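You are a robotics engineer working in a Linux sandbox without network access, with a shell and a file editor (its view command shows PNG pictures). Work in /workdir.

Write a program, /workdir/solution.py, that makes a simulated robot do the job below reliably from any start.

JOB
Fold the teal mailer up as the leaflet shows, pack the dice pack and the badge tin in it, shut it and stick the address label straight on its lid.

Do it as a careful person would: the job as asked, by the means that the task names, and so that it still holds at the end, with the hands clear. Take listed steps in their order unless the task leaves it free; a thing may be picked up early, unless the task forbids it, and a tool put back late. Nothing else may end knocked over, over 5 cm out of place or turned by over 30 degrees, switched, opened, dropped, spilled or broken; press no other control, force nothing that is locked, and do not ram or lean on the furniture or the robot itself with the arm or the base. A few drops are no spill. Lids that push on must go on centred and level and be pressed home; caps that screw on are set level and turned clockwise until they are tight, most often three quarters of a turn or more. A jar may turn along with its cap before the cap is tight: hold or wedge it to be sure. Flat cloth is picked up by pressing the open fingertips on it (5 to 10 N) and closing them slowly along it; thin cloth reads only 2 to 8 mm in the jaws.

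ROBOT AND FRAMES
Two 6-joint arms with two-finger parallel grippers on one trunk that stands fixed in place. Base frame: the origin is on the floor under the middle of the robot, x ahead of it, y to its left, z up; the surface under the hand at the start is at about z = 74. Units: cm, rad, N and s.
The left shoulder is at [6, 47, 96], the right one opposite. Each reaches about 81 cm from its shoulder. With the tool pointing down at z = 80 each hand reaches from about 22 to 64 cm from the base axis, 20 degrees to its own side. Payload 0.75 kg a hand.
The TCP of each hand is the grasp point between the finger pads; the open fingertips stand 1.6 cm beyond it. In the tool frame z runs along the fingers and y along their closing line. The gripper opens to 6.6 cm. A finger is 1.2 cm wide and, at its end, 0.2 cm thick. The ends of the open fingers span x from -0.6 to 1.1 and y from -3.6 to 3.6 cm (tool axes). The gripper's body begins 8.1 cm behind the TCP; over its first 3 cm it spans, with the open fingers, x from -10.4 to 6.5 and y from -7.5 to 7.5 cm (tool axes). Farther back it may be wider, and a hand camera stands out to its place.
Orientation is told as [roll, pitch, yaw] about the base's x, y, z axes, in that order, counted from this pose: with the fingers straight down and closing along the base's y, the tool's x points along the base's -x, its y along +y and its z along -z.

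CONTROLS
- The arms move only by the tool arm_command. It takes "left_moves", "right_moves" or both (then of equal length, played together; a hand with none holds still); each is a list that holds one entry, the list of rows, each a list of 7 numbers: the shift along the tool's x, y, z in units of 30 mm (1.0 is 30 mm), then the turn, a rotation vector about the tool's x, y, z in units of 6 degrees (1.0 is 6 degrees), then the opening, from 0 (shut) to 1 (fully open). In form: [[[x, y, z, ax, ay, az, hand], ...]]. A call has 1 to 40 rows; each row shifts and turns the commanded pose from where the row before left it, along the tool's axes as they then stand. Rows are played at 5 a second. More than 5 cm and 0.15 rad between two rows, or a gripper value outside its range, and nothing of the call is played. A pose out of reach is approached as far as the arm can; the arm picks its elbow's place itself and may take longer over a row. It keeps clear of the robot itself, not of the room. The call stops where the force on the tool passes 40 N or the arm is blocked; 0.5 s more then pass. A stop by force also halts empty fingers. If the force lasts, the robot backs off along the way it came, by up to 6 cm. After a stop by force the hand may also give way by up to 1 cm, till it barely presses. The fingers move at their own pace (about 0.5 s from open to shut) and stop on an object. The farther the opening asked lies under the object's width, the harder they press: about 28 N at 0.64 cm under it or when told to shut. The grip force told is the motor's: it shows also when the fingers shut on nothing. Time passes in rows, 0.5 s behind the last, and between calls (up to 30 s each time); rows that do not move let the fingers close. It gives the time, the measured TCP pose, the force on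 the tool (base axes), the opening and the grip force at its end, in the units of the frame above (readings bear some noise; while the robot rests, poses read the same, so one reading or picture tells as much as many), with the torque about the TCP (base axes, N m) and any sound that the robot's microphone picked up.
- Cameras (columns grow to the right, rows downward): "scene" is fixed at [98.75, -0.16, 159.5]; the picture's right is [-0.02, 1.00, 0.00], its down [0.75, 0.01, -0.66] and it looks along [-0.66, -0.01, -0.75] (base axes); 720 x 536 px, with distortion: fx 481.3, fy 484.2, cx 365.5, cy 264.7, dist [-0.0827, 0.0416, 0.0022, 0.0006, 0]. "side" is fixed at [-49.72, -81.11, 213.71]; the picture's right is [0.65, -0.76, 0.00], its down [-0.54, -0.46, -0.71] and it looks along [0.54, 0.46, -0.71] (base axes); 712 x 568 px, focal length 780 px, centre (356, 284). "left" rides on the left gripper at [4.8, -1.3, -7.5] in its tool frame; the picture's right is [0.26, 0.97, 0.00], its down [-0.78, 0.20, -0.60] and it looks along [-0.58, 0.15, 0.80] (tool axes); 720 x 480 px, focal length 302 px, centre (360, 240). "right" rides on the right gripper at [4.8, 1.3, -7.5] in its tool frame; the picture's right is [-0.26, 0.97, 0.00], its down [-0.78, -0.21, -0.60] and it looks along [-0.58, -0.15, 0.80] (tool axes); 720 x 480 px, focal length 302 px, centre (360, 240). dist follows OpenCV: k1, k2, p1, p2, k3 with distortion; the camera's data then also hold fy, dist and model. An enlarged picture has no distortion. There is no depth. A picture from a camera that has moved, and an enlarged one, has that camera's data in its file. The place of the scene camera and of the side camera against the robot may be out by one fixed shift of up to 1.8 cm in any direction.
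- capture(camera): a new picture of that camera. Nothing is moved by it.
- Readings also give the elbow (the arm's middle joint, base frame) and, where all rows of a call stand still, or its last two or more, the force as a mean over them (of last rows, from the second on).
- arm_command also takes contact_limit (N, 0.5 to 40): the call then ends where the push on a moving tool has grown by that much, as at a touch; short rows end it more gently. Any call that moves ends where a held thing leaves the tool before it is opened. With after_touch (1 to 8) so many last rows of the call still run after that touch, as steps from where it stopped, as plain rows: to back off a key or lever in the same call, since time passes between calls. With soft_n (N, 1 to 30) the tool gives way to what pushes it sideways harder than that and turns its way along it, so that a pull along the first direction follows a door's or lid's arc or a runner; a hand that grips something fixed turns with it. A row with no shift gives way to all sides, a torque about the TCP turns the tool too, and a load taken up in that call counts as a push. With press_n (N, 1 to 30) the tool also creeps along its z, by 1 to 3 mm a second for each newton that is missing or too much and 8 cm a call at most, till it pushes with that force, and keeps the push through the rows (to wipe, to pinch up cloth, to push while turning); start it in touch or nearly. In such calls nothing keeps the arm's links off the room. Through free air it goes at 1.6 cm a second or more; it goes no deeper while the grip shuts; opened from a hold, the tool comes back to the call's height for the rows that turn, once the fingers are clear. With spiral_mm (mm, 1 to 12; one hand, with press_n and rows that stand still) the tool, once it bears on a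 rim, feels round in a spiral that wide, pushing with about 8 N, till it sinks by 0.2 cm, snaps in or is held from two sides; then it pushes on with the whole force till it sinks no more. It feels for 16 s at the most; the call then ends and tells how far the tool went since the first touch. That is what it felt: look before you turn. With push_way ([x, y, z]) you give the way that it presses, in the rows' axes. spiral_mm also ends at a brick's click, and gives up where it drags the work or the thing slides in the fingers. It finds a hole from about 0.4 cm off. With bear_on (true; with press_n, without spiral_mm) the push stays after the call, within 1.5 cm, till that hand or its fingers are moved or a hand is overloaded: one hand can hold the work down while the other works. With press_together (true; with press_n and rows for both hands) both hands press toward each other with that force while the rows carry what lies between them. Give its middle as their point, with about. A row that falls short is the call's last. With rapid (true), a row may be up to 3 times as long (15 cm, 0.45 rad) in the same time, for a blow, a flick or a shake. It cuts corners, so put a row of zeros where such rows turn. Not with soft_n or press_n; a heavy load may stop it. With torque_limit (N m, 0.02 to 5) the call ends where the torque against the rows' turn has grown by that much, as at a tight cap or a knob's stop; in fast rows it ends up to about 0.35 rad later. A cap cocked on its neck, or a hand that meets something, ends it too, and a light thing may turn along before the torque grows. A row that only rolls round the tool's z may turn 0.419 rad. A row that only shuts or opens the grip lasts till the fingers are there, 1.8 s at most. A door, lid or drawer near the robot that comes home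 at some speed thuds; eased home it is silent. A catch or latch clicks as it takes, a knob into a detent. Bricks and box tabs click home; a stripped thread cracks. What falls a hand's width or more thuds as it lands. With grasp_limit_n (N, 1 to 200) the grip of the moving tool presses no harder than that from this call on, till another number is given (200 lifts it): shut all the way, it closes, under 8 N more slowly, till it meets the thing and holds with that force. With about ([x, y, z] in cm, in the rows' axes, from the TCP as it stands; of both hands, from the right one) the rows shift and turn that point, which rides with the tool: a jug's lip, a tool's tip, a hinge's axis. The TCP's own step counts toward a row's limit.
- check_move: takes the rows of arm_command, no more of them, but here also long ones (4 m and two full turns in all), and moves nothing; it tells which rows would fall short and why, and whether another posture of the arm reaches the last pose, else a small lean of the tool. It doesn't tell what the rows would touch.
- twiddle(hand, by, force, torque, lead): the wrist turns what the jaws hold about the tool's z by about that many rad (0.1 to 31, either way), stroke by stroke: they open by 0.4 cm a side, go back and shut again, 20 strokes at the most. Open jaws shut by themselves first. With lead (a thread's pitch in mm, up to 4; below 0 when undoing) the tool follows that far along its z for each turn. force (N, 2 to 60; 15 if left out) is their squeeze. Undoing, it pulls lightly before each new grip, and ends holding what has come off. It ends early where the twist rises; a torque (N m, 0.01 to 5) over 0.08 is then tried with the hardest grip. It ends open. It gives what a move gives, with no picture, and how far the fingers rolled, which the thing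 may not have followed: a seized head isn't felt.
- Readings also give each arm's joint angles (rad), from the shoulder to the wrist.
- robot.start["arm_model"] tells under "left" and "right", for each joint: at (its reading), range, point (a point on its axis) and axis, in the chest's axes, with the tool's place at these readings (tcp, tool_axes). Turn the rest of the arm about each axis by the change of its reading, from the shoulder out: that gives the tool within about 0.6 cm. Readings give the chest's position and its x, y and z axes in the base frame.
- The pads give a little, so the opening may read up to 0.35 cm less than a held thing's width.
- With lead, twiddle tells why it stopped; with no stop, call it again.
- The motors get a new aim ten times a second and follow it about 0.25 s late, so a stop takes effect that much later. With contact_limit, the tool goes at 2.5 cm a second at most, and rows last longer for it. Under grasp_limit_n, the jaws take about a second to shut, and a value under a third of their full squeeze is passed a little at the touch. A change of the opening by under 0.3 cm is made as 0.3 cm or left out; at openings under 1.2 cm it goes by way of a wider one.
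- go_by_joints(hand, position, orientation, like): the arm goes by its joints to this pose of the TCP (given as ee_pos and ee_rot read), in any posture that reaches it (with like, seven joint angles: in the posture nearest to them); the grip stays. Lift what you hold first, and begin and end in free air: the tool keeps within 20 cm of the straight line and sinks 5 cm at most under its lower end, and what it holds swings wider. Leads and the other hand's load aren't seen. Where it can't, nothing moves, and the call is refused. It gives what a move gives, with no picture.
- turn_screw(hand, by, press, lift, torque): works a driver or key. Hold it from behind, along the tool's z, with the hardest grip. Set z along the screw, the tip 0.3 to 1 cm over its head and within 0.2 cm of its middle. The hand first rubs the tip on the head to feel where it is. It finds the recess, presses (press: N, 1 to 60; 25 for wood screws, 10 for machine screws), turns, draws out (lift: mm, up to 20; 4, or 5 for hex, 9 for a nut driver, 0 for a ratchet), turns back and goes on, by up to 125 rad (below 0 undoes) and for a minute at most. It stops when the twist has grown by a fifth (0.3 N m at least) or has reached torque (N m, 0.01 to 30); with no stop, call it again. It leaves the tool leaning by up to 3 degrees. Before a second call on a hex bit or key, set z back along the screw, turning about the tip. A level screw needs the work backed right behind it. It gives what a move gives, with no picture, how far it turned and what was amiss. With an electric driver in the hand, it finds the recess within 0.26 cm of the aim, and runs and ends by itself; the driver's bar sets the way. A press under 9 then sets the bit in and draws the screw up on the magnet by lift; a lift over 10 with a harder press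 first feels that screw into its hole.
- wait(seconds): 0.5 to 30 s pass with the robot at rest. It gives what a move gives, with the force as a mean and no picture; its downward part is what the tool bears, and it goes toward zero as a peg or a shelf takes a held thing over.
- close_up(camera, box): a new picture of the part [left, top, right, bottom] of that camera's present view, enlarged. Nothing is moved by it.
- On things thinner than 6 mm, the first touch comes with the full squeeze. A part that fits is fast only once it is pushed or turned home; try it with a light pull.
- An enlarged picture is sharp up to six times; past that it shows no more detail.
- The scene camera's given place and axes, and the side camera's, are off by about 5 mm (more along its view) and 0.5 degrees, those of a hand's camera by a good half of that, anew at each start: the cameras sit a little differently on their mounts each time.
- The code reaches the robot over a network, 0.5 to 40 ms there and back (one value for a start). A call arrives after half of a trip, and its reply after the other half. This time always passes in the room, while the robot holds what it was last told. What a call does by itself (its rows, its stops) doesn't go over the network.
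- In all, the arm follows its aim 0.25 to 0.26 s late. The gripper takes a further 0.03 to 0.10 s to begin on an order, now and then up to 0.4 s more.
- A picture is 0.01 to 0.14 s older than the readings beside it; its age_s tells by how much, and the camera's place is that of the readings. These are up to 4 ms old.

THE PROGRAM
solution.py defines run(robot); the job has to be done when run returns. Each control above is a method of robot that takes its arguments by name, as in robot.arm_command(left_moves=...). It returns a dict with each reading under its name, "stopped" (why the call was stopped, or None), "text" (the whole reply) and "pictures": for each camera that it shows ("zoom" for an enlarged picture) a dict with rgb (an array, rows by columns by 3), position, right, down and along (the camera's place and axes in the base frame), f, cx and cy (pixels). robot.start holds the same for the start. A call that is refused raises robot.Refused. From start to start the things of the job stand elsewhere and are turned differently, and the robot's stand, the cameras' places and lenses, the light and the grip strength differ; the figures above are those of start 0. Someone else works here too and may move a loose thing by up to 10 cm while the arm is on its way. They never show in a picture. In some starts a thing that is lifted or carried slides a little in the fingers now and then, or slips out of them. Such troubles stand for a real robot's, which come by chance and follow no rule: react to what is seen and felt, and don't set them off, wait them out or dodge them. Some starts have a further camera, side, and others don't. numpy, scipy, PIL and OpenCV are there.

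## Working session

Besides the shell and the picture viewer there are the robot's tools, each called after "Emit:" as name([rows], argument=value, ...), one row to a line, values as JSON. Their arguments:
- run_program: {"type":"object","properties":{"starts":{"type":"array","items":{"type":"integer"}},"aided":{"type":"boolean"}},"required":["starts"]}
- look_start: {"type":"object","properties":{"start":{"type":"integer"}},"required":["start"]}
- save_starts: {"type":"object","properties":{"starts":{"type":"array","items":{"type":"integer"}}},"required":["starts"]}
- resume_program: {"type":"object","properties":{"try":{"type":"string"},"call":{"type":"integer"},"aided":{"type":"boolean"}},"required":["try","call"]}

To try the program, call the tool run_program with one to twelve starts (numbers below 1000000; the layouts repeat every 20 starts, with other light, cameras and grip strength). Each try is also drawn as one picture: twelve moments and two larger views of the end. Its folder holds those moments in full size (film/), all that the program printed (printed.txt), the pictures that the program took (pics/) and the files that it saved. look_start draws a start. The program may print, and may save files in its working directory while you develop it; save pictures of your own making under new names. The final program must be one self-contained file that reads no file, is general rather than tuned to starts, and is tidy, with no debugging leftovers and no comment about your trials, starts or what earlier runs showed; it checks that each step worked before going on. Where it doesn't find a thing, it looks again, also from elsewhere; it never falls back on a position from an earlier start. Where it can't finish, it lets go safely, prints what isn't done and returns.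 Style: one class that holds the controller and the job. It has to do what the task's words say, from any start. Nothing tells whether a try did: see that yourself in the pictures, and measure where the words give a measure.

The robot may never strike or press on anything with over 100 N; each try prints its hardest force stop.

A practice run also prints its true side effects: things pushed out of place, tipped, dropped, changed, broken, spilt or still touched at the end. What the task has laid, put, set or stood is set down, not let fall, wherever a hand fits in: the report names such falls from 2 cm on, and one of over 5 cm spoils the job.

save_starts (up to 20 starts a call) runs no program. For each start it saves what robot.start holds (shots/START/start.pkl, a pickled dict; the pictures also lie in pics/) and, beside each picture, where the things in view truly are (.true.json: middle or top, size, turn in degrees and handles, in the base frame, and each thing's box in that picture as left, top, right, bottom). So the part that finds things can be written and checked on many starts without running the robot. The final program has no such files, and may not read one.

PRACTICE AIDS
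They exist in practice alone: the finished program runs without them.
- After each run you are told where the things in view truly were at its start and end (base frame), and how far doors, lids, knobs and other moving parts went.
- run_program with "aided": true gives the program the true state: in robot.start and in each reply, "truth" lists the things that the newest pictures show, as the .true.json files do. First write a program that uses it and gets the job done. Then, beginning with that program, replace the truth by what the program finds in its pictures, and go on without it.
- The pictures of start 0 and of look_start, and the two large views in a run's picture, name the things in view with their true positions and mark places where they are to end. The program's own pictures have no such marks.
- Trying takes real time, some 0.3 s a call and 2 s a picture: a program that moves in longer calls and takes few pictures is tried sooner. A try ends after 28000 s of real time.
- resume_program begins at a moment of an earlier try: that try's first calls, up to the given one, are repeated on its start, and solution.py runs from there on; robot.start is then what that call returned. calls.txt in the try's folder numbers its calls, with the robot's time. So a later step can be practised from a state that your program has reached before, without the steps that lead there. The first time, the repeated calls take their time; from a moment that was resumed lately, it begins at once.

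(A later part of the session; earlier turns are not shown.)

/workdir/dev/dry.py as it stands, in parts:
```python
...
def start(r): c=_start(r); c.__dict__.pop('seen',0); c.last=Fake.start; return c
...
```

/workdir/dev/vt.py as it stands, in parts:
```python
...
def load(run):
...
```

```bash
            at, Q = on_panel({**folds, name: angle}, name, side * 12.3, end * (5.25 + height), -off)
            azimuth = np.interp(angle, [-10, 70], [10, -5] if end < 0 else [-15, 15])
            return key(at, tilt(side, 48, azimuth, 15 * (end < 0)), push=Q[:, 2] * force)

        first = self.folds[name]
        self.swing({side: key((side * 18, end * 11.5 - 6 * (end > 0), 8), ear(first)['R'], 0)})
        self.go(side, key((side * 17, end * 11.5, 4)), key((side * 12.5, end * 11.5, 2.3)), ear(min(first, 0), 1.2),
                *[ear(angle, force=np.interp(angle, [0, 25], [0, .8])) for angle in np.linspace(0, 158, 14)])
        self.wait(3)
        self.go(side, *[ear(angle) for angle in np.linspace(158, 75, 5)[1:]], key(ear(75, 6)['at'] + UP * 3))
        self.folds[name] = 90

    def fold_ears(self, side):
        self.steady(side)
        for end, wall in ((-1, 'front'), (1, 'back')):
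            if self.folds[f'{HANDS[side]} {wall} ear'] < 75:
                self.fold_ear(side, end)
        self.stand_by(side)

    def take_side(self, side, last):
        """Runs the open fingers along a side wall's faces and raises it to an angle."""
        angle = self.folds[HANDS[side] + ' outer wall']
        if angle < 25:
            R = lean(side, 50)
            self.swing({side: key(beside(side, 24.5, 7), R, .9, finger=lower(R))})
            keys = [key(beside(side, 23.5, 1.5)), key(beside(side, 21, 1), rows=3),
                    key(beside(side, 19.5, 1.3), push=inward(side, .3, .3), rows=2),
                    key(beside(side, 17.3, 2.2), jaw=.7, push=inward(side, .6, .8), rows=3)]
        else:
            R = lean(side, min(50, 88 - angle))
            self.swing({side: key(on_side(side, angle, 15), R, .9)})
            keys = [key(on_side(side, angle, 7), rows=5), key(on_side(side, angle, 6.3), jaw=.4, finger=lower(lean(side, 50)))]
        for to, by, back, jaw in ((33, 50, 0, .4), (55, 32, 0, .3), (72, 15, 15, .3), (89, -3, 25, .3)):
            if angle < to <= last:
                push = inward(side, np.cos(np.radians(by)), np.sin(np.radians(by)))
                keys.append(key(on_side(side, to, 6.2), lean(side, by, back), jaw, 3, push))
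        self.go(side, *keys)

    def pry_side(self, side):
        self.steady(side)
        self.pry(side, 9.33, 0, 12.24, top=48, force=3, rows=9)
        self.stand_by(side)

    def raise_side(self, side):
        self.steady(side)
        self.take_side(side, 89)
        self.wait(2)
        self.leave(side, key(on_side(side, 72, 6.5), lean(side, 15, 15)), key(on_side(side, 55, 7.5), lean(side, 32), .6),
                   key(on_side(side, 48, 15)))
        self.folds[HANDS[side] + ' outer wall'] = 50

    def crease_side(self, side):
        """Clamps the inner wall right above the wall's top strip and bends the strip's outer crease."""
        self.steady(side)
        self.take_side(side, 72)
        self.go(side, key(on_side(side, 78, 6.15), lean(side, 5, 22), .3, 3, 0),
                key(on_side(side, 80, 6.15), jaw=0, rows=4, finger=0), key(rows=3),
                *[key(on_side(side, angle, 6.15), lean(side, by, 20), rows=4) for angle, by in ((68, -10), (58, -25), (50, -40))])
        self.wait(2)
        self.leave(side, key(R=lean(side, -12, 22)), key(jaw=.4, rows=3), key((side * 12.3, -3, 13), lean(side, 0, 20)))
        self.folds.update({HANDS[side] + ' outer wall': 50, HANDS[side] + ' wall top': 42})

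    def roll_side(self, side):
        """One finger curls the inner wall down inside; a low squeeze and a push send its tabs into the slots."""
        self.steady(side)
        R = lean(side, 20, 16)
        self.swing({side: key(beside(side, 15, 14), R, 1, finger=-lower(R))})
        curl = ((11, 9.8, 20, 16, 1, .5, 0), (8, 9, 18, 20, 1, .8, -.3), (6, 7.5, 16, 23, 1, .5, -.8), (4.8, 5.8, 14, 25, 1, 0, -1.5),
                (4.6, 3.8, 12, 26, .95, -.7, -2), (5.3, 2.2, 8, 26, .78, -1.5, -1.5), (6.5, 1.5, 3, 26, .55, -1, 0))
        self.go(side, key(beside(side, 14.5, 10)), *[key(beside(side, x, z), lean(side, by, back), jaw, 3, inward(side, *push))
                                                    for x, z, by, back, jaw, *push in curl], key(rows=2))
        self.go(side, key(beside(side, 8.6, 1.5), lean(side, 0, 26), .36, 3, 0, finger=0), key(rows=2),
                key(beside(side, 9, 1.5), jaw=0, rows=5), key(rows=5))
        closed = self.width(side) < 1.2
        if closed:
            self.go(side, key(beside(side, 9, 1.2), push=-8 * UP, rows=6), key(rows=2),
                    key(beside(side, 9, 1), push=-14 * UP, rows=6), key(rows=2))
        self.go(side, key(self.tip(side), push=0, rows=3), key(jaw=.4, rows=3), key((side * 9, -4, 8.5)))
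        if closed:
            self.go(side, key(beside(side, 8.7, 8.5), lean(side, 0, 18), 0), key(beside(side, 8.7, 6.9), rows=3),
                    key(beside(side, 8.7, 6.35), rows=3), key(beside(side, 8.7, 6.2), push=-19 * UP, rows=12))
            self.wait(4)
            self.folds.update({f'{HANDS[side]} {name}': 90 for name in ('outer wall', 'wall top', 'inner wall')})
        self.leave(side, key((side * 9, -3, 10)))

    def pinch_tuck(self, side):
        """One hand steadies the standing lid by its tuck flap."""
        R = lean(RIGHT, 20, 0, 90) if side == RIGHT else lean(LEFT, 12, 0, -90)
        self.swing({side: key((side * 20, -3, 21), R, .8)})
        self.go(side, key((side * 12, 3, 24.5)))
        self.pinch(side, vec(side * 2.5, 5.4, 18.6), R, .8, 6)

    def fold_wing(self, side):
        name = HANDS[side] + ' wing'

        def wing(angle, off=.5, r=3.5, force=0):
            at, Q = on_panel({'back': 89, name: angle}, name, side * (8.22 + r), 16.6, -off)
            return key(at, tilt(side, 55, np.interp(angle, [60, 160], [10, 30]), 15), push=Q[:, 2] * force)

        if not self.holds(-side):
            self.pinch_tuck(-side)
        self.swing({side: key((side * 19, 3, 13), tilt(side, 55, 10, 15), 0)})
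        self.go(side, wing(-20, 2, 7), wing(-10, 1.3),
                *[wing(angle, force=np.interp(angle, [0, 20], [0, 1.6])) for angle in np.linspace(0, 168, 18)])
        self.wait(4)
        self.leave(side, *[wing(angle) for angle in np.linspace(168, 80, 5)[1:]], key(wing(80, 7)['at'] + UP * 2))
        self.folds.update({name: 95, 'lid': 1})

    def press_strip(self):
        """The right hand's fingertips hold the mailer down by the top of its right wall."""
        if not self.holds(RIGHT):
            R = lean(RIGHT, 42)
            self.swing({RIGHT: key((16, -1, 12), R, 0)})
            self.go(RIGHT, key((9.6, 0, 8), finger=lower(R)), key((9.05, 0, 6.9), rows=2), key((9.05, 0, 6.22), rows=3),
                    key(push=-9 * UP, rows=4))

    def crease_tuck(self):
        def tuck(lid, angle):
            at, _ = on_panel({'back': 90, 'lid': lid, 'tuck': angle}, 'tuck', -2.5, 23.85)
            return at, rx(lid + angle) @ lean(LEFT, 12, 0, -90)

        self.press_strip()
        if not self.holds(LEFT):
            self.pinch_tuck(LEFT)
        self.go(LEFT, *[key(*tuck(-8 * u, 88 * u)) for u in np.linspace(0, 1, 12)])
        self.wait(3)
        self.go(LEFT, key(*tuck(-6, 70), push=0), key(*tuck(-4, 50)))
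        self.unpinch(LEFT, key((-16, -4, 22)))
        self.folds['tuck'] = 45

    def shut_lid(self):
        """Two fingertips astride the tuck's crease curl it in, lead it behind the front wall and press the lid home."""
        def faces(lid, tuck, r):
            folds = {'back': 89, 'lid': lid + 1, 'tuck': tuck}
            return on_panel(folds, 'lid', -2.5, 21.73 - r, 0)[0], on_panel(folds, 'tuck', -2.5, 21.73 + r, 0)[0]

        def hand(back):
            return lean(LEFT, 6, back, -90)

        def astride(lid, tuck, r):
            on_lid, on_tuck = faces(lid, tuck, r)
            span = on_lid - on_tuck
            R = hand(np.degrees(np.arctan2(span[2], span[1])))
            return key((on_lid + on_tuck) / 2, R, np.linalg.norm(span) / SPAN, 3, 3 * R[:, 2], finger=0)

        near = -np.sign(hand(0)[1, 1])
        self.press_strip()
        self.swing({LEFT: key((-14, -5, 23), hand(45), 1)})
        self.go(LEFT, key((-2.5, -3, 23)), key((-2.5, 3.5, 23), hand(5)), key(rows=2),
                *[key(faces(lid, tuck, 3.3)[1], hand(back), jaw, 4, -force * UP, near) for lid, tuck, back, jaw, force in
                  ((3, 43, 0, 1, 0), (6, 70, -3, 1, 2), (9, 95, -8, .95, 3), (10, 112, -12, .75, 3))], key(rows=2))
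        self.go(LEFT, *[astride(lid, 128, 3.2) for lid in (15, 20, 30, 35, 45, 50, 55, 60, 62)], astride(67, 122, 2.9), key(rows=2))
        self.go(LEFT, *[key(faces(lid, 90, 2.6)[0], hand(back), None, 6, -force * UP, -near) for lid, back, force in
                        ((73, 25, 1), (79, 12, 1), (85, 0, 2), (90, -8, 3), (92, -10, 6))])
        self.wait(6)
        self.leave(LEFT, key(faces(88, 90, 2.6)[0]), key((-4, -4, 14)))
        self.leave(RIGHT, key((13, 0, 11)))
        self.folds.update({'lid': 90, 'tuck': 90})

    # The loose things

    def look_over(self, side, name, spot, height):
        """Looks for a thing from above a spot on the table."""
        floor = FEEDER_TOP if name == LABEL else 0
        heading = np.arctan2(spot[1] + 47 * side, spot[0] - 6)
        at, Q = self.in_box((*spot[:2], heading))
        self.swing({side: key(at + Q @ vec(-height * .4, 0, floor + height), Q @ ry(-10) @ DOWN, 1)})
        return self.find_thing(self.look(side), name, floor)

    def seek(self, side, name):
        """Looks for a thing where it was last seen, then from one spot after another, and closes in on it."""
        for spot, height in [(self.places[name], 13)] * (name in self.places) if name in self.places else []:
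            pass
        spots = [(self.places[name], 13)] if name in self.places else []
        for spot, height in spots + [(spot, 22) for spot in SEARCH[side]]:
            for _ in range(3):
                try:
                    met, place = self.look_over(side, name, spot, height)
                except RuntimeError:
                    break
                if met < .35:
                    break
                if met > .65 and height < 20 and np.linalg.norm(place[:2] - spot[:2]) < 4:
                    self.places[name] = place
                    return place
                spot, height = place, 13
        raise RuntimeError(f'the {name} is not to be seen')

    def easiest(self, side, choices):
        """Of (tip, tool axes, cost) choices, the one that leaves the joints most room."""
        rated = []
        for at, R, cost in choices:
            try:
                qs = [self.solve(side, at + shift - R @ TIP, R) for shift in (0, UP * 7, -R[:, 2] * 7)]
            except RuntimeError:
                continue
            room = min(min((q - Q_LOW).min(), (Q_HIGH - q).min(), q[2] - .3, q[4] - .1, .6) for q in qs)
            rated.append((cost - room, len(rated), at, R))
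        if not rated:
            raise RuntimeError('it lies out of reach')
        return min(rated)[2:]

    def grasp_for(self, name, place):
        """How the left hand takes a thing: across its width, with the fingers clear of its neighbour."""
        at, Q = self.in_box(place)
        others = [self.in_box(spot)[0] for other, spot in self.places.items() if other not in (name, LABEL)]
        choices = []
        for angle in (90, 270) if name == DICE else range(0, 360, 20):
            about = (Q if name == DICE else np.eye(3)) @ rz(angle)
            crowded = sum(max(0, 5 - np.linalg.norm(at + about[:, 0] * x - other)) for other in others for x in (-3.6, 3.6))
            for aside, back in ((0, 14), (0, 24), (0, 4), (8, 14), (-8, 14)):
                cost = crowded + .02 * abs(aside) + .01 * abs(back - 14) - .05 * about[0, 0]
                choices.append((at + UP * .75, about @ lean(LEFT, aside, back, 180), cost))
        return self.easiest(LEFT, choices)

    def pick(self, name):
        """Takes a thing off the table, after a last look from right above it."""
        place = self.seek(LEFT, name)
        for _ in range(4):
            at, R = self.grasp_for(name, place)
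            self.swing({LEFT: key(at - R[:, 2] * 7 + UP * 4, R, 1)})
            self.go(LEFT, key(at - R[:, 2] * 7))
            met, seen = self.find_thing(self.look(LEFT), name, 0)
            if met > .6 and np.linalg.norm(seen[:2] - place[:2]) < 1.2 and (name == TIN or abs(np.sin(seen[2] - place[2])) < .15):
                break
            self.go(LEFT, key(at + UP * 11))
            place = seen if met > .6 else self.seek(LEFT, name)
        else:
            raise RuntimeError(f'the {name} does not lie still')
        at = self.in_box(seen)[0] + UP * .75
        self.go(LEFT, key(at - R[:, 2] * 2.5), key(at, rows=4), key(rows=2), key(jaw=0, rows=4), key(rows=2))
        if self.width(LEFT) > 1.3:
            self.go(LEFT, key(at + UP * 4.5, rows=3))
        if self.width(LEFT) < 1.3:
            raise RuntimeError(f'the {name} was missed')

    def put(self, at, back_off):
        """Sets the held thing down and lets go."""
        self.go(LEFT, key(at + UP * 2), key(at, rows=4), key(rows=2))
        held = self.width(LEFT)
        self.go(LEFT, key(jaw=min(1, (held + 1.1) / SPAN), rows=3), key(rows=3), key(at + back_off))
        if held < 1.3:
            raise RuntimeError('it slipped out of the fingers')

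    def make_room(self):
        """Moves a thing aside that lies where the left side wall is to be worked."""
        def in_the_way(name):
            return 27 < self.places[name][0] < 54 and self.places[name][1] < 30.5

        def move_aside(name):
            self.pick(name)
            other = self.places[TIN if name == DICE else DICE]
            spot = max(((36, 38), (48, 38)), key=lambda spot: np.linalg.norm(other[:2] - spot))
            at = self.in_box((*spot, 0))[0] + UP * .8
            self.swing({LEFT: key(at + UP * 4.5, self.squared() @ lean(LEFT, 0, 14, 90))})
            self.put(at, UP * 10)
            self.places[name] = vec(*spot, 0)
            self.seek(LEFT, name)
            self.stand_by(LEFT)

        for name in (DICE, TIN):
            self.seek(LEFT, name)
        self.stand_by(LEFT)
        for name in (DICE, TIN):
            self.insist(lambda: move_aside(name), lambda: not in_the_way(name))

    def is_packed(self, name):
        return name in self.places and (np.abs(self.in_box(self.places[name])[0][:2]) < (7, 4.2)).all()

    def look_inside(self, name):
        self.go(LEFT, key((0, -2, 11), jaw=1))
        met, place = self.find_thing(self.look(LEFT), name, CARD)
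        if met > .4 and abs(self.in_box(place)[0][0]) < 7:
            self.places[name] = place
        self.go(LEFT, key((-18, -6, 14)))
        self.stand_by(LEFT)

    def pack(self, name, x):
        R = lean(LEFT, 0, 14, 180)
        try:
            self.pick(name)
        except RuntimeError:
            self.withdraw()
            self.swing({LEFT: key((-18, -6, 14), R, 1)})
            return self.look_inside(name)
        self.swing({LEFT: key((-26, -1, 5.3), R)})
        self.go(LEFT, key((-15, -2, 5.3)), key((-13, -2, 8.5)), key((x, -1.5, 8.5)), key((x, -.5, 6)))
        self.put(vec(x, -.5, 1.1), vec(0, -1.5, 8))
        self.look_inside(name)

    def peel_label(self):
        """The right hand pinches the label's free corner and lifts it off the feeder; returns the hand's axes on it."""
        place = self.seek(RIGHT, LABEL)
        place[2] = SQUARE + (place[2] - SQUARE + np.pi / 2) % np.pi - np.pi / 2
        middle, Q = self.in_box(place)
        corner = middle + Q @ LABEL_CORNER + UP * FEEDER_TOP
        _, R = self.easiest(RIGHT, [(corner, Q @ rz(-angle) @ lean(RIGHT, 72), abs(angle - 20) * .01) for angle in (0, 10, 20, 30, 40)])
        way = unit(R[:, 2] * [1, 1, 0])
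        self.swing({RIGHT: key(corner - way * 5 + UP * 10, R, .4)})
        self.go(RIGHT, key(corner - way * 3), key(corner, rows=5), key(rows=3), key(jaw=0, rows=4), key(rows=4))
        self.go(RIGHT, *[key(corner + Q @ vec(0, y, z), rows=6) for y, z in ((0, 1), (0, 2.5), (.5, 5), (0, 8))])
        return Q.T @ R

    def lay_label(self, grip):
        """Lands the label far corner first; the left hand presses it while the right one slips out."""
        def hand(steeper):
            return turn(unit(np.cross(UP, -grip[:, 2])) * np.radians(-steeper)) @ grip

        corner, toward = LABEL_SPOT + LABEL_CORNER, unit([-6.9, 6.1, 0])
        away = -unit(grip[:, 2] * [1, 1, 0])
        R = lean(LEFT, 25)
        self.swing({RIGHT: key(corner + [12, -2, 10], hand(0))})
        self.go(RIGHT, key(corner + toward * .6 + UP * 6, hand(8)), key(rows=3))
        self.go(RIGHT, *[key(corner + toward * (9.2 - np.sqrt(9.2 ** 2 - min(z, 3.3) ** 2)) + UP * z, hand(8 if z > 1.2 else 6), rows=6)
                         for z in (3.5, 2.5, 1.6, 1)])
        self.swing({LEFT: key(LABEL_SPOT + [-8, 0, 7], R, 0, finger=lower(R))})
        self.go(LEFT, key(LABEL_SPOT + [-2, 1.5, 4]), key(LABEL_SPOT + [-2, 1.5, 1], rows=2),
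                key(LABEL_SPOT + [-2, 1.5, 0], push=-3 * UP, rows=4), key(LABEL_SPOT + [0, -.3, 0], rows=4))
        self.go(RIGHT, key(jaw=.15, rows=3, finger=lower(grip)), key(rows=3))
        self.go(RIGHT, key(self.goal(RIGHT)[0] + away * 3, rows=6), key(corner + [10, -3, 6]))
        self.stand_by(RIGHT)
        self.go(LEFT, key(push=0, rows=2), key(LABEL_SPOT + [-1, 0, 4]))

    def see_label(self):
        """Where the label lies on the lid."""
        self.go(LEFT, key(LABEL_SPOT + [-1, -3, 10], lean(LEFT, 6, 3), 1, finger=0))
        met, place = self.find_thing(self.look(LEFT), LABEL, LID_TOP)
        if met < .6:
            raise RuntimeError('the label is not on the lid')
        middle, Q = self.in_box(place)
        return middle + UP * LID_TOP, Q * [np.sign(Q[0, 0]), np.sign(Q[0, 0]), 1]

    def stick_label(self):
        self.lay_label(self.peel_label())
        middle, Q = self.see_label()
        dabs = []
        for spread in (1.4, 3.8, 6.2):
            for y in (0, 1.4, 2.8, -1.4, -2.8):
                at = middle + Q[:, 1] * y
                dabs += [key(at + UP * .8, Q @ lean(LEFT, 0, 8), spread / SPAN, 2), key(at, push=-4 * UP, rows=3),
                         key(at + UP * .8, push=0, rows=2)]
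        self.go(LEFT, key(middle + UP * 3), *dabs, key(middle + UP * 4))
        middle, Q = self.see_label()
        self.stand_by(LEFT)
        if np.linalg.norm(middle - LABEL_SPOT) > 1.5 or abs(Q[1, 0]) > .1:
            raise RuntimeError('the label sits askew')

    # The job

    def find_mailer(self):
        self.park()
        self.box = self.search_card([self.look(side) for side in HANDS])
        self.insist(lambda: self.calibrate(FIRST_LOOKS), lambda: self.sightings)

    def square_up(self):
        self.insist(lambda: self.drag(FOR_BACK, 11.5, 0), lambda: self.lies_at(FOR_BACK), tries=5)
        self.insist(lambda: self.calibrate(SECOND_LOOKS), lambda: len(self.sightings) > 1)

    def fold_back(self):
        self.insist(self.raise_back, lambda: self.folds['back'] > 50, {'back': (0, 110), 'left wing': (-20, 40)}, tries=6)
        self.insist(self.set_back, lambda: self.folds['back'] > 87,
                    {'back': (50, 110), 'left back ear': (-60, 10), 'right back ear': (-60, 10)})

    def fold_front(self):
        self.insist(lambda: self.drag(FOR_FRONT, 16, -2.5), lambda: self.lies_at(FOR_FRONT))
        self.insist(self.raise_front, lambda: self.folds['front'] > 10, {'front': (0, 40), 'left front ear': (0, 40)}, tries=6)
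        self.insist(self.set_front, lambda: self.folds['front'] > 85,
                    {'front': (0, 110), 'left front ear': (-60, 20), 'right front ear': (-60, 20)})

    def fold_ears_in(self, side):
        ears = {f'{HANDS[side]} {wall} ear': (-70, 110) for wall in ('front', 'back')}
        if side == RIGHT:
            self.insist(lambda: self.carry(FOR_RIGHT), lambda: np.linalg.norm(self.box[:2] - FOR_RIGHT) < 2)
        self.insist(lambda: self.fold_ears(side), lambda: all(self.folds[ear] > 75 for ear in ears), ears)

    def fold_side(self, side):
        outer, top, inner = (f'{HANDS[side]} {name}' for name in ('outer wall', 'wall top', 'inner wall'))
        self.insist(lambda: self.pry_side(side), lambda: self.folds[outer] > 7, {outer: (0, 40)}, tries=6)
        self.insist(lambda: self.raise_side(side), lambda: self.folds[outer] > 35, {outer: (0, 80)})
        if side == RIGHT:
            self.insist(lambda: self.carry(FOR_REST), lambda: np.linalg.norm(self.box[:2] - FOR_REST) < 2)
        self.insist(lambda: self.crease_side(side), lambda: self.folds[top] + self.folds[inner] > 25,
                    {top: (0, 70), outer: (30, 70)})

    def lock_side(self, side):
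        outer, top, inner = (f'{HANDS[side]} {name}' for name in ('outer wall', 'wall top', 'inner wall'))
        self.clicked = False
        self.insist(lambda: self.roll_side(side), lambda: self.clicked and self.folds[outer] > 82,
                    {outer: (38, 94), top: (30, 94), inner: (2, 110)})
        self.unpinch(-side)

    def pack_things(self):
        for name, x in ((TIN, 3.3), (DICE, -3.3)):
            self.insist(lambda: self.pack(name, x), lambda: self.is_packed(name), tries=6)

    def fold_wings(self):
        for side in HANDS:
            name = HANDS[side] + ' wing'
            self.insist(lambda: self.fold_wing(side), lambda: self.folds[name] > 87, {name: (0, 110)})
            if side == LEFT and self.holds(RIGHT):
                self.unpinch(RIGHT, key((18, 0, 23)))

    def shut(self):
        self.insist(self.crease_tuck, lambda: self.folds['tuck'] > 25, {'tuck': (0, 80)})
        self.insist(self.shut_lid, lambda: self.folds['lid'] > 85, {'lid': (-6, 94), 'tuck': (30, 110)})

    def stages(self):
        return [('finding the mailer', self.find_mailer),
                ('making room', self.make_room),
                ('laying the mailer square', self.square_up),
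                ('folding the back wall', self.fold_back),
                ('folding the front wall', self.fold_front),
                ('folding the left ears', lambda: self.fold_ears_in(LEFT)),
                ('raising the left wall', lambda: self.fold_side(LEFT)),
                ('locking the left wall', lambda: self.lock_side(LEFT)),
                ('folding the right ears', lambda: self.fold_ears_in(RIGHT)),
                ('raising the right wall', lambda: self.fold_side(RIGHT)),
                ('locking the right wall', lambda: self.lock_side(RIGHT)),
                ('packing', self.pack_things),
                ('folding the wings', self.fold_wings),
                ('shutting the lid', self.shut),
                ('sticking the label on', self.stick_label)]

    def run(self):
        stages = self.stages()
        for i, (_, stage) in enumerate(stages):
            try:
                stage()
            except RuntimeError as trouble:
                print(f"Not done: {', '.join(name for name, _ in stages[i:])} ({trouble}).")
                break
        else:
            print('The mailer is folded, packed, shut and labelled.')
        try:
            self.withdraw()
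        except RuntimeError as trouble:
            print(f'The hands are not parked ({trouble}).')


def run(robot):
    MailerPacker(robot).run()
E
python3 - <<'E'
s=open('/workdir/src/d_job.py').read()
s=s.replace('''        for spot, height in [(self.places[name], 13)] * (name in self.places) if name in self.places else []:
            pass
''','')
open('/workdir/src/d_job.py','w').write(s)
E
cat > dev/hook.py <<'E'


# ---- development wrapper (never in the final build)
import base64, copy, pickle, time, traceback, inspect
LOG = open('log.txt', 'w')
def log(*a):
    LOG.write(' '.join(str(np.round(x, 1).tolist()) if isinstance(x, (np.ndarray, float, list)) else str(x) for x in a).replace(',', '').replace('-0.0', '0') + '\n'); LOG.flush()
print = lambda *a: log('PRINT', *a)
def short(n): return ''.join(w[0] for w in {'front': 'front wall', 'back': 'back wall', 'tuck': 'tuck flap'}.get(n, n.replace(' wing', ' lid wing')).split())
AB = {short(n): n for n in NAMES[1:]}
KEEP = ('box', 'folds', 'places', 'clicked', 'cal', 'sense', 'finger', 'sent', 'aim', 'push', 'jaw', 'gauge', 'T', 'TF', 'shown')
class Dev(MailerPacker):
    n = 0; gauge = None; fmax = 0
    def __init__(s, robot):
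        s.T = {}; s.TF = {}; s.shown = {}; s.rec = []; s.marks = {}; s.pics = 0; s.t0 = time.process_time()
        super().__init__(robot)
        if STATE:
            s.__dict__.update(pickle.loads(base64.b64decode(STATE))); s.sightings = [1, 2]
    def state(s): return copy.deepcopy({k: getattr(s, k) for k in KEEP} | {'n': s.n})
    def where(s): return '<'.join([f.function for f in inspect.stack(0) if f.function not in ('call', 'play', 'move', 'go', '<lambda>', 'insist', 'where', 'wrapped', 'run')][:3])
    def call(s, name, **a):
        r = super().call(name, **a); s.n += 1
        for t in r.get('truth', []):
            s.T[t['name']] = t
            if 'now' in t: s.TF[AB.get(''.join(w[0] for w in t['name'][12:].split()), t['name'])] = t['now']
        if 'click' in r['text']: log(s.n, 'CLICK', s.where())
        elif 'heard' in r['text']: log(s.n, [l for l in r['text'].split('\n') if 'heard' in l], s.where())
        if r['stopped']: log(s.n, 'STOP', r['stopped'][:150], s.where())
        s.rec.append(dict(n=s.n, name=name, where=s.where(), t=s.reading['clock'], w=[s.width(k) for k in HANDS], F=[s.reading[h + '_ft_force'] for h in HANDS.values()], tip=[s.tip(k) for k in HANDS], goal=[s.goal(k)[0] for k in HANDS]))
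        return r
    def true_box(s):
        m = s.T.get('teal mailer')
        return None if m is None else vec(*m['centre'][:2], np.radians(m['yaw']))
    def look(s, side):
        v = super().look(side)
        s.rec[-1].update(side=side, q=v['q'], cal=copy.deepcopy(s.cal), box=s.box.copy(), folds=dict(s.folds), TF=dict(s.TF), T=copy.deepcopy({k: t for k, t in s.T.items() if 'now' not in t}), gauge=s.gauge)
        return v
    def fit_arms(s, sightings):
        g = super().fit_arms(sightings); b = s.true_box()
        if b is not None: s.gauge = s.box - b
        log(s.n, 'cal agree %.2f' % g, 'edges', [int(v['edges'][4].sum()) for v in sightings[-1][1]], 'box', s.box * [1, 1, 57.3], 'gauge', None if b is None else s.gauge * [1, 1, 57.3])
        if VERBOSE:
            for k in HANDS: log('   ', np.degrees(s.cal[k][:6]), s.cal[k][6:12] * 10, np.degrees(s.cal[k][12:]))
        return g
    def fit_card(s, views, *a):
        r = super().fit_card(views, *a); s.quality = (int(r[2].sum()), round(float(r[2].mean()), 2) if len(r[2]) else 0, round(float(s.outline_error(views, r[0], r[1])), 3)); return r
    def survey(s, scan=None):
        try: super().survey(scan)
        finally:
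            s.rec[-1].update(scan=scan, after=(s.box.copy(), dict(s.folds))); b = s.true_box()
            out = []
            for k, v in s.folds.items():
                t = s.TF.get(k, np.nan if b is None else 0); old = s.shown.get(k, (0, 0))
                if k in (scan or {}) or abs(v - old[0]) > 5 or abs(t - old[1]) > 5: out.append('%s %.0f/%.0f' % (short(k), v, t)); s.shown[k] = (v, t)
            log(s.n, s.rec[-3]['where'].split('<')[-1][:12] if len(s.rec) > 2 else '', s.box * [1, 1, 57.3] if b is None or s.gauge is None else (s.box - b - s.gauge) * [1, 1, 57.3], *s.quality, '|', *out)
    def find_thing(s, view, name, floor):
        met, p = super().find_thing(view, name, floor); t = s.T.get(name); s.rec[-1].update(thing=name, floor=floor)
        e = '' if p is None else p * [1, 1, 57.3] if t is None or s.gauge is None else vec(*(p[:2] - t['centre'][:2] - s.gauge[:2]), 0 if name == TIN else (np.degrees(p[2]) - t['yaw'] + 90) % 180 - 90)
        log(s.n, ' ', name.split()[-1], 'met %.2f' % met, e); return met, p
    def see_label(s):
        m, Q = super().see_label(); log(s.n, 'label off', m - LABEL_SPOT, float(np.degrees(Q[1, 0]))); return m, Q
    def stages(s):
        def wrap(i, name, f):
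            def wrapped():
                s.marks[i] = s.state(); log(f'== {i} {name} @{s.n} t={s.reading["clock"]:.0f} cpu={time.process_time() - s.t0:.0f}')
                f()
            return name, wrapped
        return [wrap(i, *st) for i, st in enumerate(super().stages())][FIRST:LAST + 1]
    def withdraw(s):
        s.marks.setdefault('w%d' % s.n, s.state()); s.marks.setdefault(LAST + 1, s.state()); super().withdraw()
def run(robot):
    d = Dev(robot)
    try: d.run()
    except Exception: log('EXC', traceback.format_exc()[-700:])
    finally:
        log('END', d.n, 't', d.reading['clock']); pickle.dump(dict(rec=d.rec, marks=d.marks), open('rec.pkl', 'wb'))
E
cat > dev/mk <<'E'
#!/usr/bin/env python3
# mk final | mk [first last [run]]  (run: resume from that run's mark of stage first)
import sys,glob,pickle,base64
src=''.join(open(f).read() for f in sorted(glob.glob('/workdir/src/*.py')))
a=sys.argv[1:]
if a!=['final']:
    first,last=(int(a[0]),int(a[1])) if a else (0,99); st=''
    if len(a)>2:
        d=glob.glob(f'/workdir/runs/{a[2]}*')[0]; m=pickle.load(open(d+'/rec.pkl','rb'))['marks'][a[3] if len(a)>3 else first]; st=base64.b64encode(pickle.dumps(m)).decode(); print(d.split('/')[-1],'call',m['n'])
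    src+=open('/workdir/dev/hook.py').read()+f'\nSTATE={st!r}\nFIRST,LAST,VERBOSE={first},{last},0\n'
open('/workdir/solution.py','w').write(src); compile(src,'solution.py','exec')
E
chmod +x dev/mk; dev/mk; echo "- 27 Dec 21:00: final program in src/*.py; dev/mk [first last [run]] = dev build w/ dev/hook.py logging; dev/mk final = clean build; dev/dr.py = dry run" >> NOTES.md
cat > dev/dr.py <<'E'
# dry run of the final program with perfect perception: joint limits and clearances.  dr.py layout|all [lim] [first last]
import sys,glob,json,inspect
from scipy.spatial import cKDTree
exec(''.join(open(f).read() for f in sorted(glob.glob('/workdir/src/*.py'))))
LIM=float(sys.argv[2]) if len(sys.argv)>2 else .5
def _box(x,y,z,d=.8):
    g=np.stack(np.meshgrid(*[np.linspace(a,b,max(2,int(abs(b-a)/d)+1)) for a,b in(x,y,z)],indexing='ij'),-1); m=np.ones(g.shape[:3],bool); m[1:-1,1:-1,1:-1]=0; return g[m]
FING=np.vstack([_box((-.18-.33*e,.8+.22*e),(.06*e,.25+.3*e),(1.6-d,1.6-d),.8) for d in np.arange(1.2,9.7,.6) for e in[min(d,6.7)]])
BODY={s:dict(rail=_box((-1.8,1.8),(-7.5,7.5),(-10.8,-8.1)),body=_box((-3,3),(-3,3),(-23,-10.8),1.5),cam=_box((2,6.5),(1.28*s-1.5,1.28*s+1.5),(-10.5,-7.4)),big=np.vstack([_box((-10.4,-6),(-2.3,2.3),(-13,-8.1)),_box((-6,-2),(-2,2),(-14,-11))])) for s in HANDS}
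def pts(s,g): F=FING+[0,g*3.3,0]; return dict(fing=np.vstack([F,F*[1,-1,1]]),**BODY[s])
from scipy.ndimage import distance_transform_edt
DT=[distance_transform_edt(CHART!=i).astype(np.float32)/20 for i in range(len(NAMES))]
def short(n): return ''.join(w[0] for w in n.split()) if ' ' in n else n
BUSY=dict(raise_back='left wing,lid,tuck,back,left back ear,right back ear,right wing',set_back='left wing,lid,tuck,back,right wing',raise_front='front,left front ear',set_front='front',fold_ear='ear',take_side='wall',pry_side='wall',raise_side='wall',crease_side='wall',roll_side='wall',carry='',fold_wing='wing',crease_tuck='tuck',shut_lid='lid,tuck,wing')
AFTER=dict(raise_back={'back':70},raise_front={'front':18,'left front ear':20})
class R_:
    Refused=KeyError
    start={h+k:v for h in HANDS.values() for k,v in(('_ee_pos',[30,0,100]),('_ee_rot',[0,0,0]),('_width',6.),('_joint angles',[0]*7))}
class Dry(MailerPacker):
    def call(s,name,**k): return dict(stopped=None,text='')
    def joints(s,side): return s.aim.get(side,np.zeros(6))
    def width(s,side):
        st=[f.function for f in inspect.stack(0)]
        return 4. if 'pick' in st or 'put' in st else .5
    def park(s):
        for side in HANDS: s.aim[side]=arm_joints(side,vec(32,-26*side,101),DOWN); s.push[side]=np.zeros(3); s.jaw[side]=1
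    def withdraw(s): pass
    def look(s,side): return None
    def search_card(s,v): return s.L['teal mailer'].copy()
    def free_edges(s,v,p): return [0,0,0,0,np.ones(99)]
    def look(s,side): return {}
    def fit_arms(s,si): s.box=s.box if len(si)>1 else s.L['teal mailer'].copy(); return 1
    def survey(s,scan=None): pass
    def squash(s,end,x,r): s.go(LEFT,key(on_wall(end,x,158,r)[0]))
    def find_thing(s,v,name,floor):
        st=[f.function for f in inspect.stack(0)]
        if 'look_inside' in st: return 1,s.box.copy()
        if 'see_label' in st: return 1,s.box+[*(box_frame(s.box)[1]@LABEL_SPOT)[:2],0]
        return 1,s.places.get(name,s.L[name]).copy()
    def insist(s,step,done,scan=None,tries=4):
        if done(): return
        step(); n=getattr(step,'__name__',''); s.folds.update(AFTER.get(n,{})); s.clicked=True
        for k,v in (scan or {}).items():
            if 'outer' in k and v==(0,40): s.folds[k]=12
        if not done(): print('NOT DONE',n,scan)
    def play(s,steps):
        st=[f for f in inspect.stack(0) if f.function not in('play','move','go','swing','<lambda>','<dictcomp>','<listcomp>')]; names=[f.function for f in st]
        busy=[BUSY[n] for n in names if n in BUSY]; busy=busy[0].split(',') if busy and 'stand_by' not in names and 'pin' not in names and 'steady' not in names else []
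        o,B=box_frame(s.box); turns,shifts=panel_frames(s.folds); n=max(map(len,steps.values())); best={}
        def note(k,v,i):
            if v<best.get(k,(LIM,))[0]: best[k]=(round(float(v),1),i)
        fo,FB=box_frame(s.L[LABEL])
        for i in list(range(0,n,2))+[n-1]:
            W={}
            for side in HANDS:
                q,g=steps[side][min(i,len(steps[side])-1)][:2] if side in steps else (s.aim[side],s.jaw[side]); p,R=s.tool(side,q); W[side]={k:P@R.T+p for k,P in pts(side,g).items()}
                if side not in steps: continue
                h=HANDS[side][0]
                for k,P in W[side].items():
                    m=.4 if k=='fing' else 0
                    note(f'{h}.{k}/table',P[:,2].min()+m,i); X=P@B.T+o
                    note(f'{h}.{k}/platform',np.hypot(np.maximum(X[:,0]-18,0),np.maximum(X[:,2]-83.3,0)).min(),i)
                    note(f'{h}.{k}/leaflet',np.hypot(np.maximum(62+.25*(X[:,2]-74)-X[:,0],0),np.maximum(abs(X[:,1])-22,0)).min(),i)
                    note(f'{h}.{k}/feeder',np.linalg.norm(np.maximum(abs((X-fo)@FB-[0,4.8,3.75])-[6,5.9,3.75],0),axis=1).min(),i)
                    if not {'pick','put','pack','move_aside'}&set(names):
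                        for t in(DICE,TIN):
                            c=s.places.get(t,s.L[t]); note(f'{h}.{k}/{t[:4]}',np.hypot(np.maximum(np.linalg.norm(X[:,:2]-c[:2],axis=1)-3,0),np.maximum(P[:,2]-1.8,0)).min(),i)
                    if 'carry' in names or 'drag' in names and 'stand_by' not in names and 0: continue
                    for j,nm in enumerate(NAMES):
                        if k=='fing' and ('pinch' in names or 'unpinch' in names) or any(b and b in nm for b in busy) or abs(turns[j][2,2])>.99 and shifts[j][2]<.2: continue
                        Q=(P-shifts[j])@turns[j]; c=np.clip(np.round((Q[:,:2]+30)*20),0,1199).astype(int); note(f'{h}.{k}/{short(nm)}',np.hypot(DT[j][c[:,1],c[:,0]],Q[:,2]-.15).min()-.15+m,i)
            T=cKDTree(np.vstack(list(W[LEFT].values()))); note('hands',T.query(np.vstack(list(W[RIGHT].values())),distance_upper_bound=3)[0].min()-.4,i)
        out=[f'{k}={v}@{i}' for k,(v,i) in best.items()]
        for side,p in steps.items():
            Q=np.array([x[0] for x in p]); h=HANDS[side][0]; room=np.minimum(Q-Q_LOW,Q_HIGH-Q).min(0)
            out+=[f'{h}q{j}room={room[j]:.2f}' for j in range(6) if room[j]<.12]+[f'{h}sing={Q[:,4].min():.2f}']*int(Q[:,4].min()<.28)+[f'{h}elbow={Q[:,2].min():.2f}']*int(Q[:,2].min()<.55)
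            d=abs(np.diff(np.vstack([s.aim[side],Q]),axis=0)).max(); out+=[f'{h}jump={d:.2f}']*int(d>.35)
            s.lead(side,p)
        s.rows+=n+3
        line=f"{'<'.join(names[:2])}:{st[0].lineno}"
        if out and (line,tuple(o.split('=')[0] for o in out)) not in SEEN: SEEN.add((line,tuple(o.split('=')[0] for o in out))); print(s.layout,line,n,*out)
SEEN=set()
def layout(i):
    T={t['name']:t for f in glob.glob(f'/workdir/shots/{i}/pics/*.true.json') for j in[json.load(open(f))] for t in (j if isinstance(j,list) else j['things'])}
    return {n:vec(*T[n]['centre'][:2],np.radians(T[n]['yaw'])) for n in('teal mailer',DICE,TIN,LABEL)}
for i in (range(20) if sys.argv[1]=='all' else map(int,sys.argv[1].split(','))):
    d=Dry(R_()); d.L=layout(i); d.layout=i; d.rows=0; chosen=list(map(int,sys.argv[3].split(','))) if len(sys.argv)>3 else range(99); real=d.play
    for j,(name,f) in enumerate(d.stages()):
        d.play=real if j in chosen else (lambda steps:[d.lead(k,p[-1:]) for k,p in steps.items()])
        try: f()
        except RuntimeError as e: print(i,'FAIL',name,e,[f.function for f in inspect.trace(0)][1:6]); break
print('rows',d.rows)
E
time python3 dev/dr.py 14
```

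```text
14 scoop<raise_back:841 37 lq5room=0.11
14 scoop<raise_back:842 22 lq5room=0.11
14 drag<insist:804 11 l.rail/lw=-0.1@6 r.rail/rw=-0.1@6
14 pin<raise_front:817 26 r.rail/lid=0.1@25 r.rail/tuck=-0.1@25 r.rail/rw=0.3@25
14 pin<raise_front:818 9 r.rail/lid=-0.0@0 r.rail/tuck=0.4@0 r.rail/rw=-0.1@2
14 raise_front<insist:905 12 lq5room=0.11
14 unpin<raise_front:822 8 r.rail/lid=-0.0@6 r.rail/rw=-0.1@4 r.rail/tuck=-0.1@7
14 stand_by<raise_front:492 26 r.rail/tuck=0.1@0
14 set_front<insist:921 30 l.cam/platform=0.4@8
14 squash<set_front:34 1 l.big/lid=0.1@0
14 set_front<insist:924 15 l.big/lid=0.3@0
14 fold_ear<fold_ears:970 22 l.big/leaflet=0.0@4 l.fing/lw=0.5@21 l.body/lw=0.3@21
14 take_side<raise_side:1000 26 l.big/tuck=-0.1@25
14 leave<raise_side:496 14 l.big/tuck=-0.1@2
14 crease_side<insist:1019 22 l.big/tuck=-0.1@21 l.big/lid=-0.1@20 l.big/lw=0.5@20
14 leave<crease_side:496 14 l.big/lid=-0.1@0 l.big/tuck=-0.1@4 l.big/lw=0.4@4
14 roll_side<insist:1033 25 l.big/lid=-0.1@24 l.big/tuck=0.2@18 l.big/lw=-0.1@24 l.fing/front=0.3@22
14 roll_side<insist:1035 15 l.fing/front=0.3@0 l.big/lid=-0.1@14 l.big/tuck=0.5@14 l.big/lw=-0.1@14 l.fing/lfe=0.3@10
14 roll_side<insist:1039 16 l.fing/front=0.3@15 l.fing/lfe=0.3@0 l.big/lid=-0.1@15 l.big/tuck=0.5@2 l.big/lw=-0.1@15
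14 roll_side<insist:1041 10 l.fing/front=0.3@4 l.fing/lfe=0.3@0 l.big/lid=-0.1@4 l.big/lw=-0.1@4
14 roll_side<insist:1043 20 l.big/tuck=-0.1@19
14 leave<roll_side:496 6 l.big/tuck=-0.1@2
14 fold_ear<fold_ears:970 22 r.big/leaflet=0.0@2 r.fing/rw=0.5@21 r.body/rw=0.3@21 rq1room=0.07
14 take_side<raise_side:1000 26 r.big/tuck=-0.1@25
14 leave<raise_side:496 14 r.big/tuck=-0.1@2
14 crease_side<insist:1019 22 r.big/tuck=-0.1@21 r.big/lid=-0.1@20 r.big/rw=0.5@20
14 leave<crease_side:496 14 r.big/lid=-0.1@0 r.big/tuck=-0.1@4 r.big/rw=0.4@4
14 roll_side<insist:1033 25 r.big/lid=-0.1@24 r.big/tuck=0.2@18 r.big/rw=-0.1@24 r.fing/front=0.3@22
14 roll_side<insist:1035 15 r.fing/front=0.3@0 r.big/lid=-0.1@14 r.big/tuck=0.5@14 r.big/rw=-0.1@14 r.fing/rfe=0.3@10
14 roll_side<insist:1039 16 r.fing/front=0.3@15 r.fing/rfe=0.3@0 r.big/lid=-0.1@15 r.big/tuck=0.5@2 r.big/rw=-0.1@15
14 roll_side<insist:1041 10 r.fing/front=0.3@4 r.fing/rfe=0.3@0 r.big/lid=-0.1@4 r.big/rw=-0.1@4
14 roll_side<insist:1043 20 r.big/tuck=-0.1@19
14 leave<roll_side:496 6 r.big/tuck=-0.1@2
14 fold_wing<insist:1066 24 l.fing/lid=0.3@23
14 leave<fold_wing:496 9 l.fing/lid=0.3@0
14 fold_wing<insist:1066 24 r.fing/lid=0.3@23 rsing=0.26
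14 leave<fold_wing:496 9 r.fing/lid=0.3@0 rsing=0.26
14 stand_by<leave:492 14 l.fing/tuck=0.3@0
rows 3678
real	0m14.452s
user	0m12.039s
sys	0m0.428s
```

```bash
cd /workdir; python3 - <<'E'
import json,glob,cv2,numpy as np,pickle
ims=[]
for s in (1,6,8,15,16,17):
    p=pickle.load(open(f'shots/{s}/start.pkl','rb'))['pictures']['scene']; im=np.ascontiguousarray(p['rgb'][...,::-1])
    # rectify onto the table plane, x up, y left
    xs,ys=np.meshgrid(np.arange(90,10,-.2),np.arange(70,-70,-.3),indexing='ij'); P=np.stack([xs,ys,xs*0+74],-1)-p['position']
    d=P@np.array([p['right'],p['down'],p['along']]).T; u=d[...,:2]/d[...,2:]
    if 'dist' in p: k=p['dist']; r=(u**2).sum(-1,keepdims=True); u=u*(1+k[0]*r+k[1]*r*r)
    o=cv2.remap(im,(u[...,0]*p['f']+p['cx']).astype('f'),(u[...,1]*p.get('fy',p['f'])+p['cy']).astype('f'),cv2.INTER_LINEAR)
    for x in range(20,90,10):
        for y in range(-60,70,10): cv2.circle(o,(int((70-y)/.3),int((90-x)/.2)),1+(x==60)+(y==0),(0,0,255),-1)
    ims.append(o)
cv2.imwrite('v/a.png',np.vstack([np.hstack(ims[i:i+3]) for i in(0,3)]))
E
```

```text
(no output)
```

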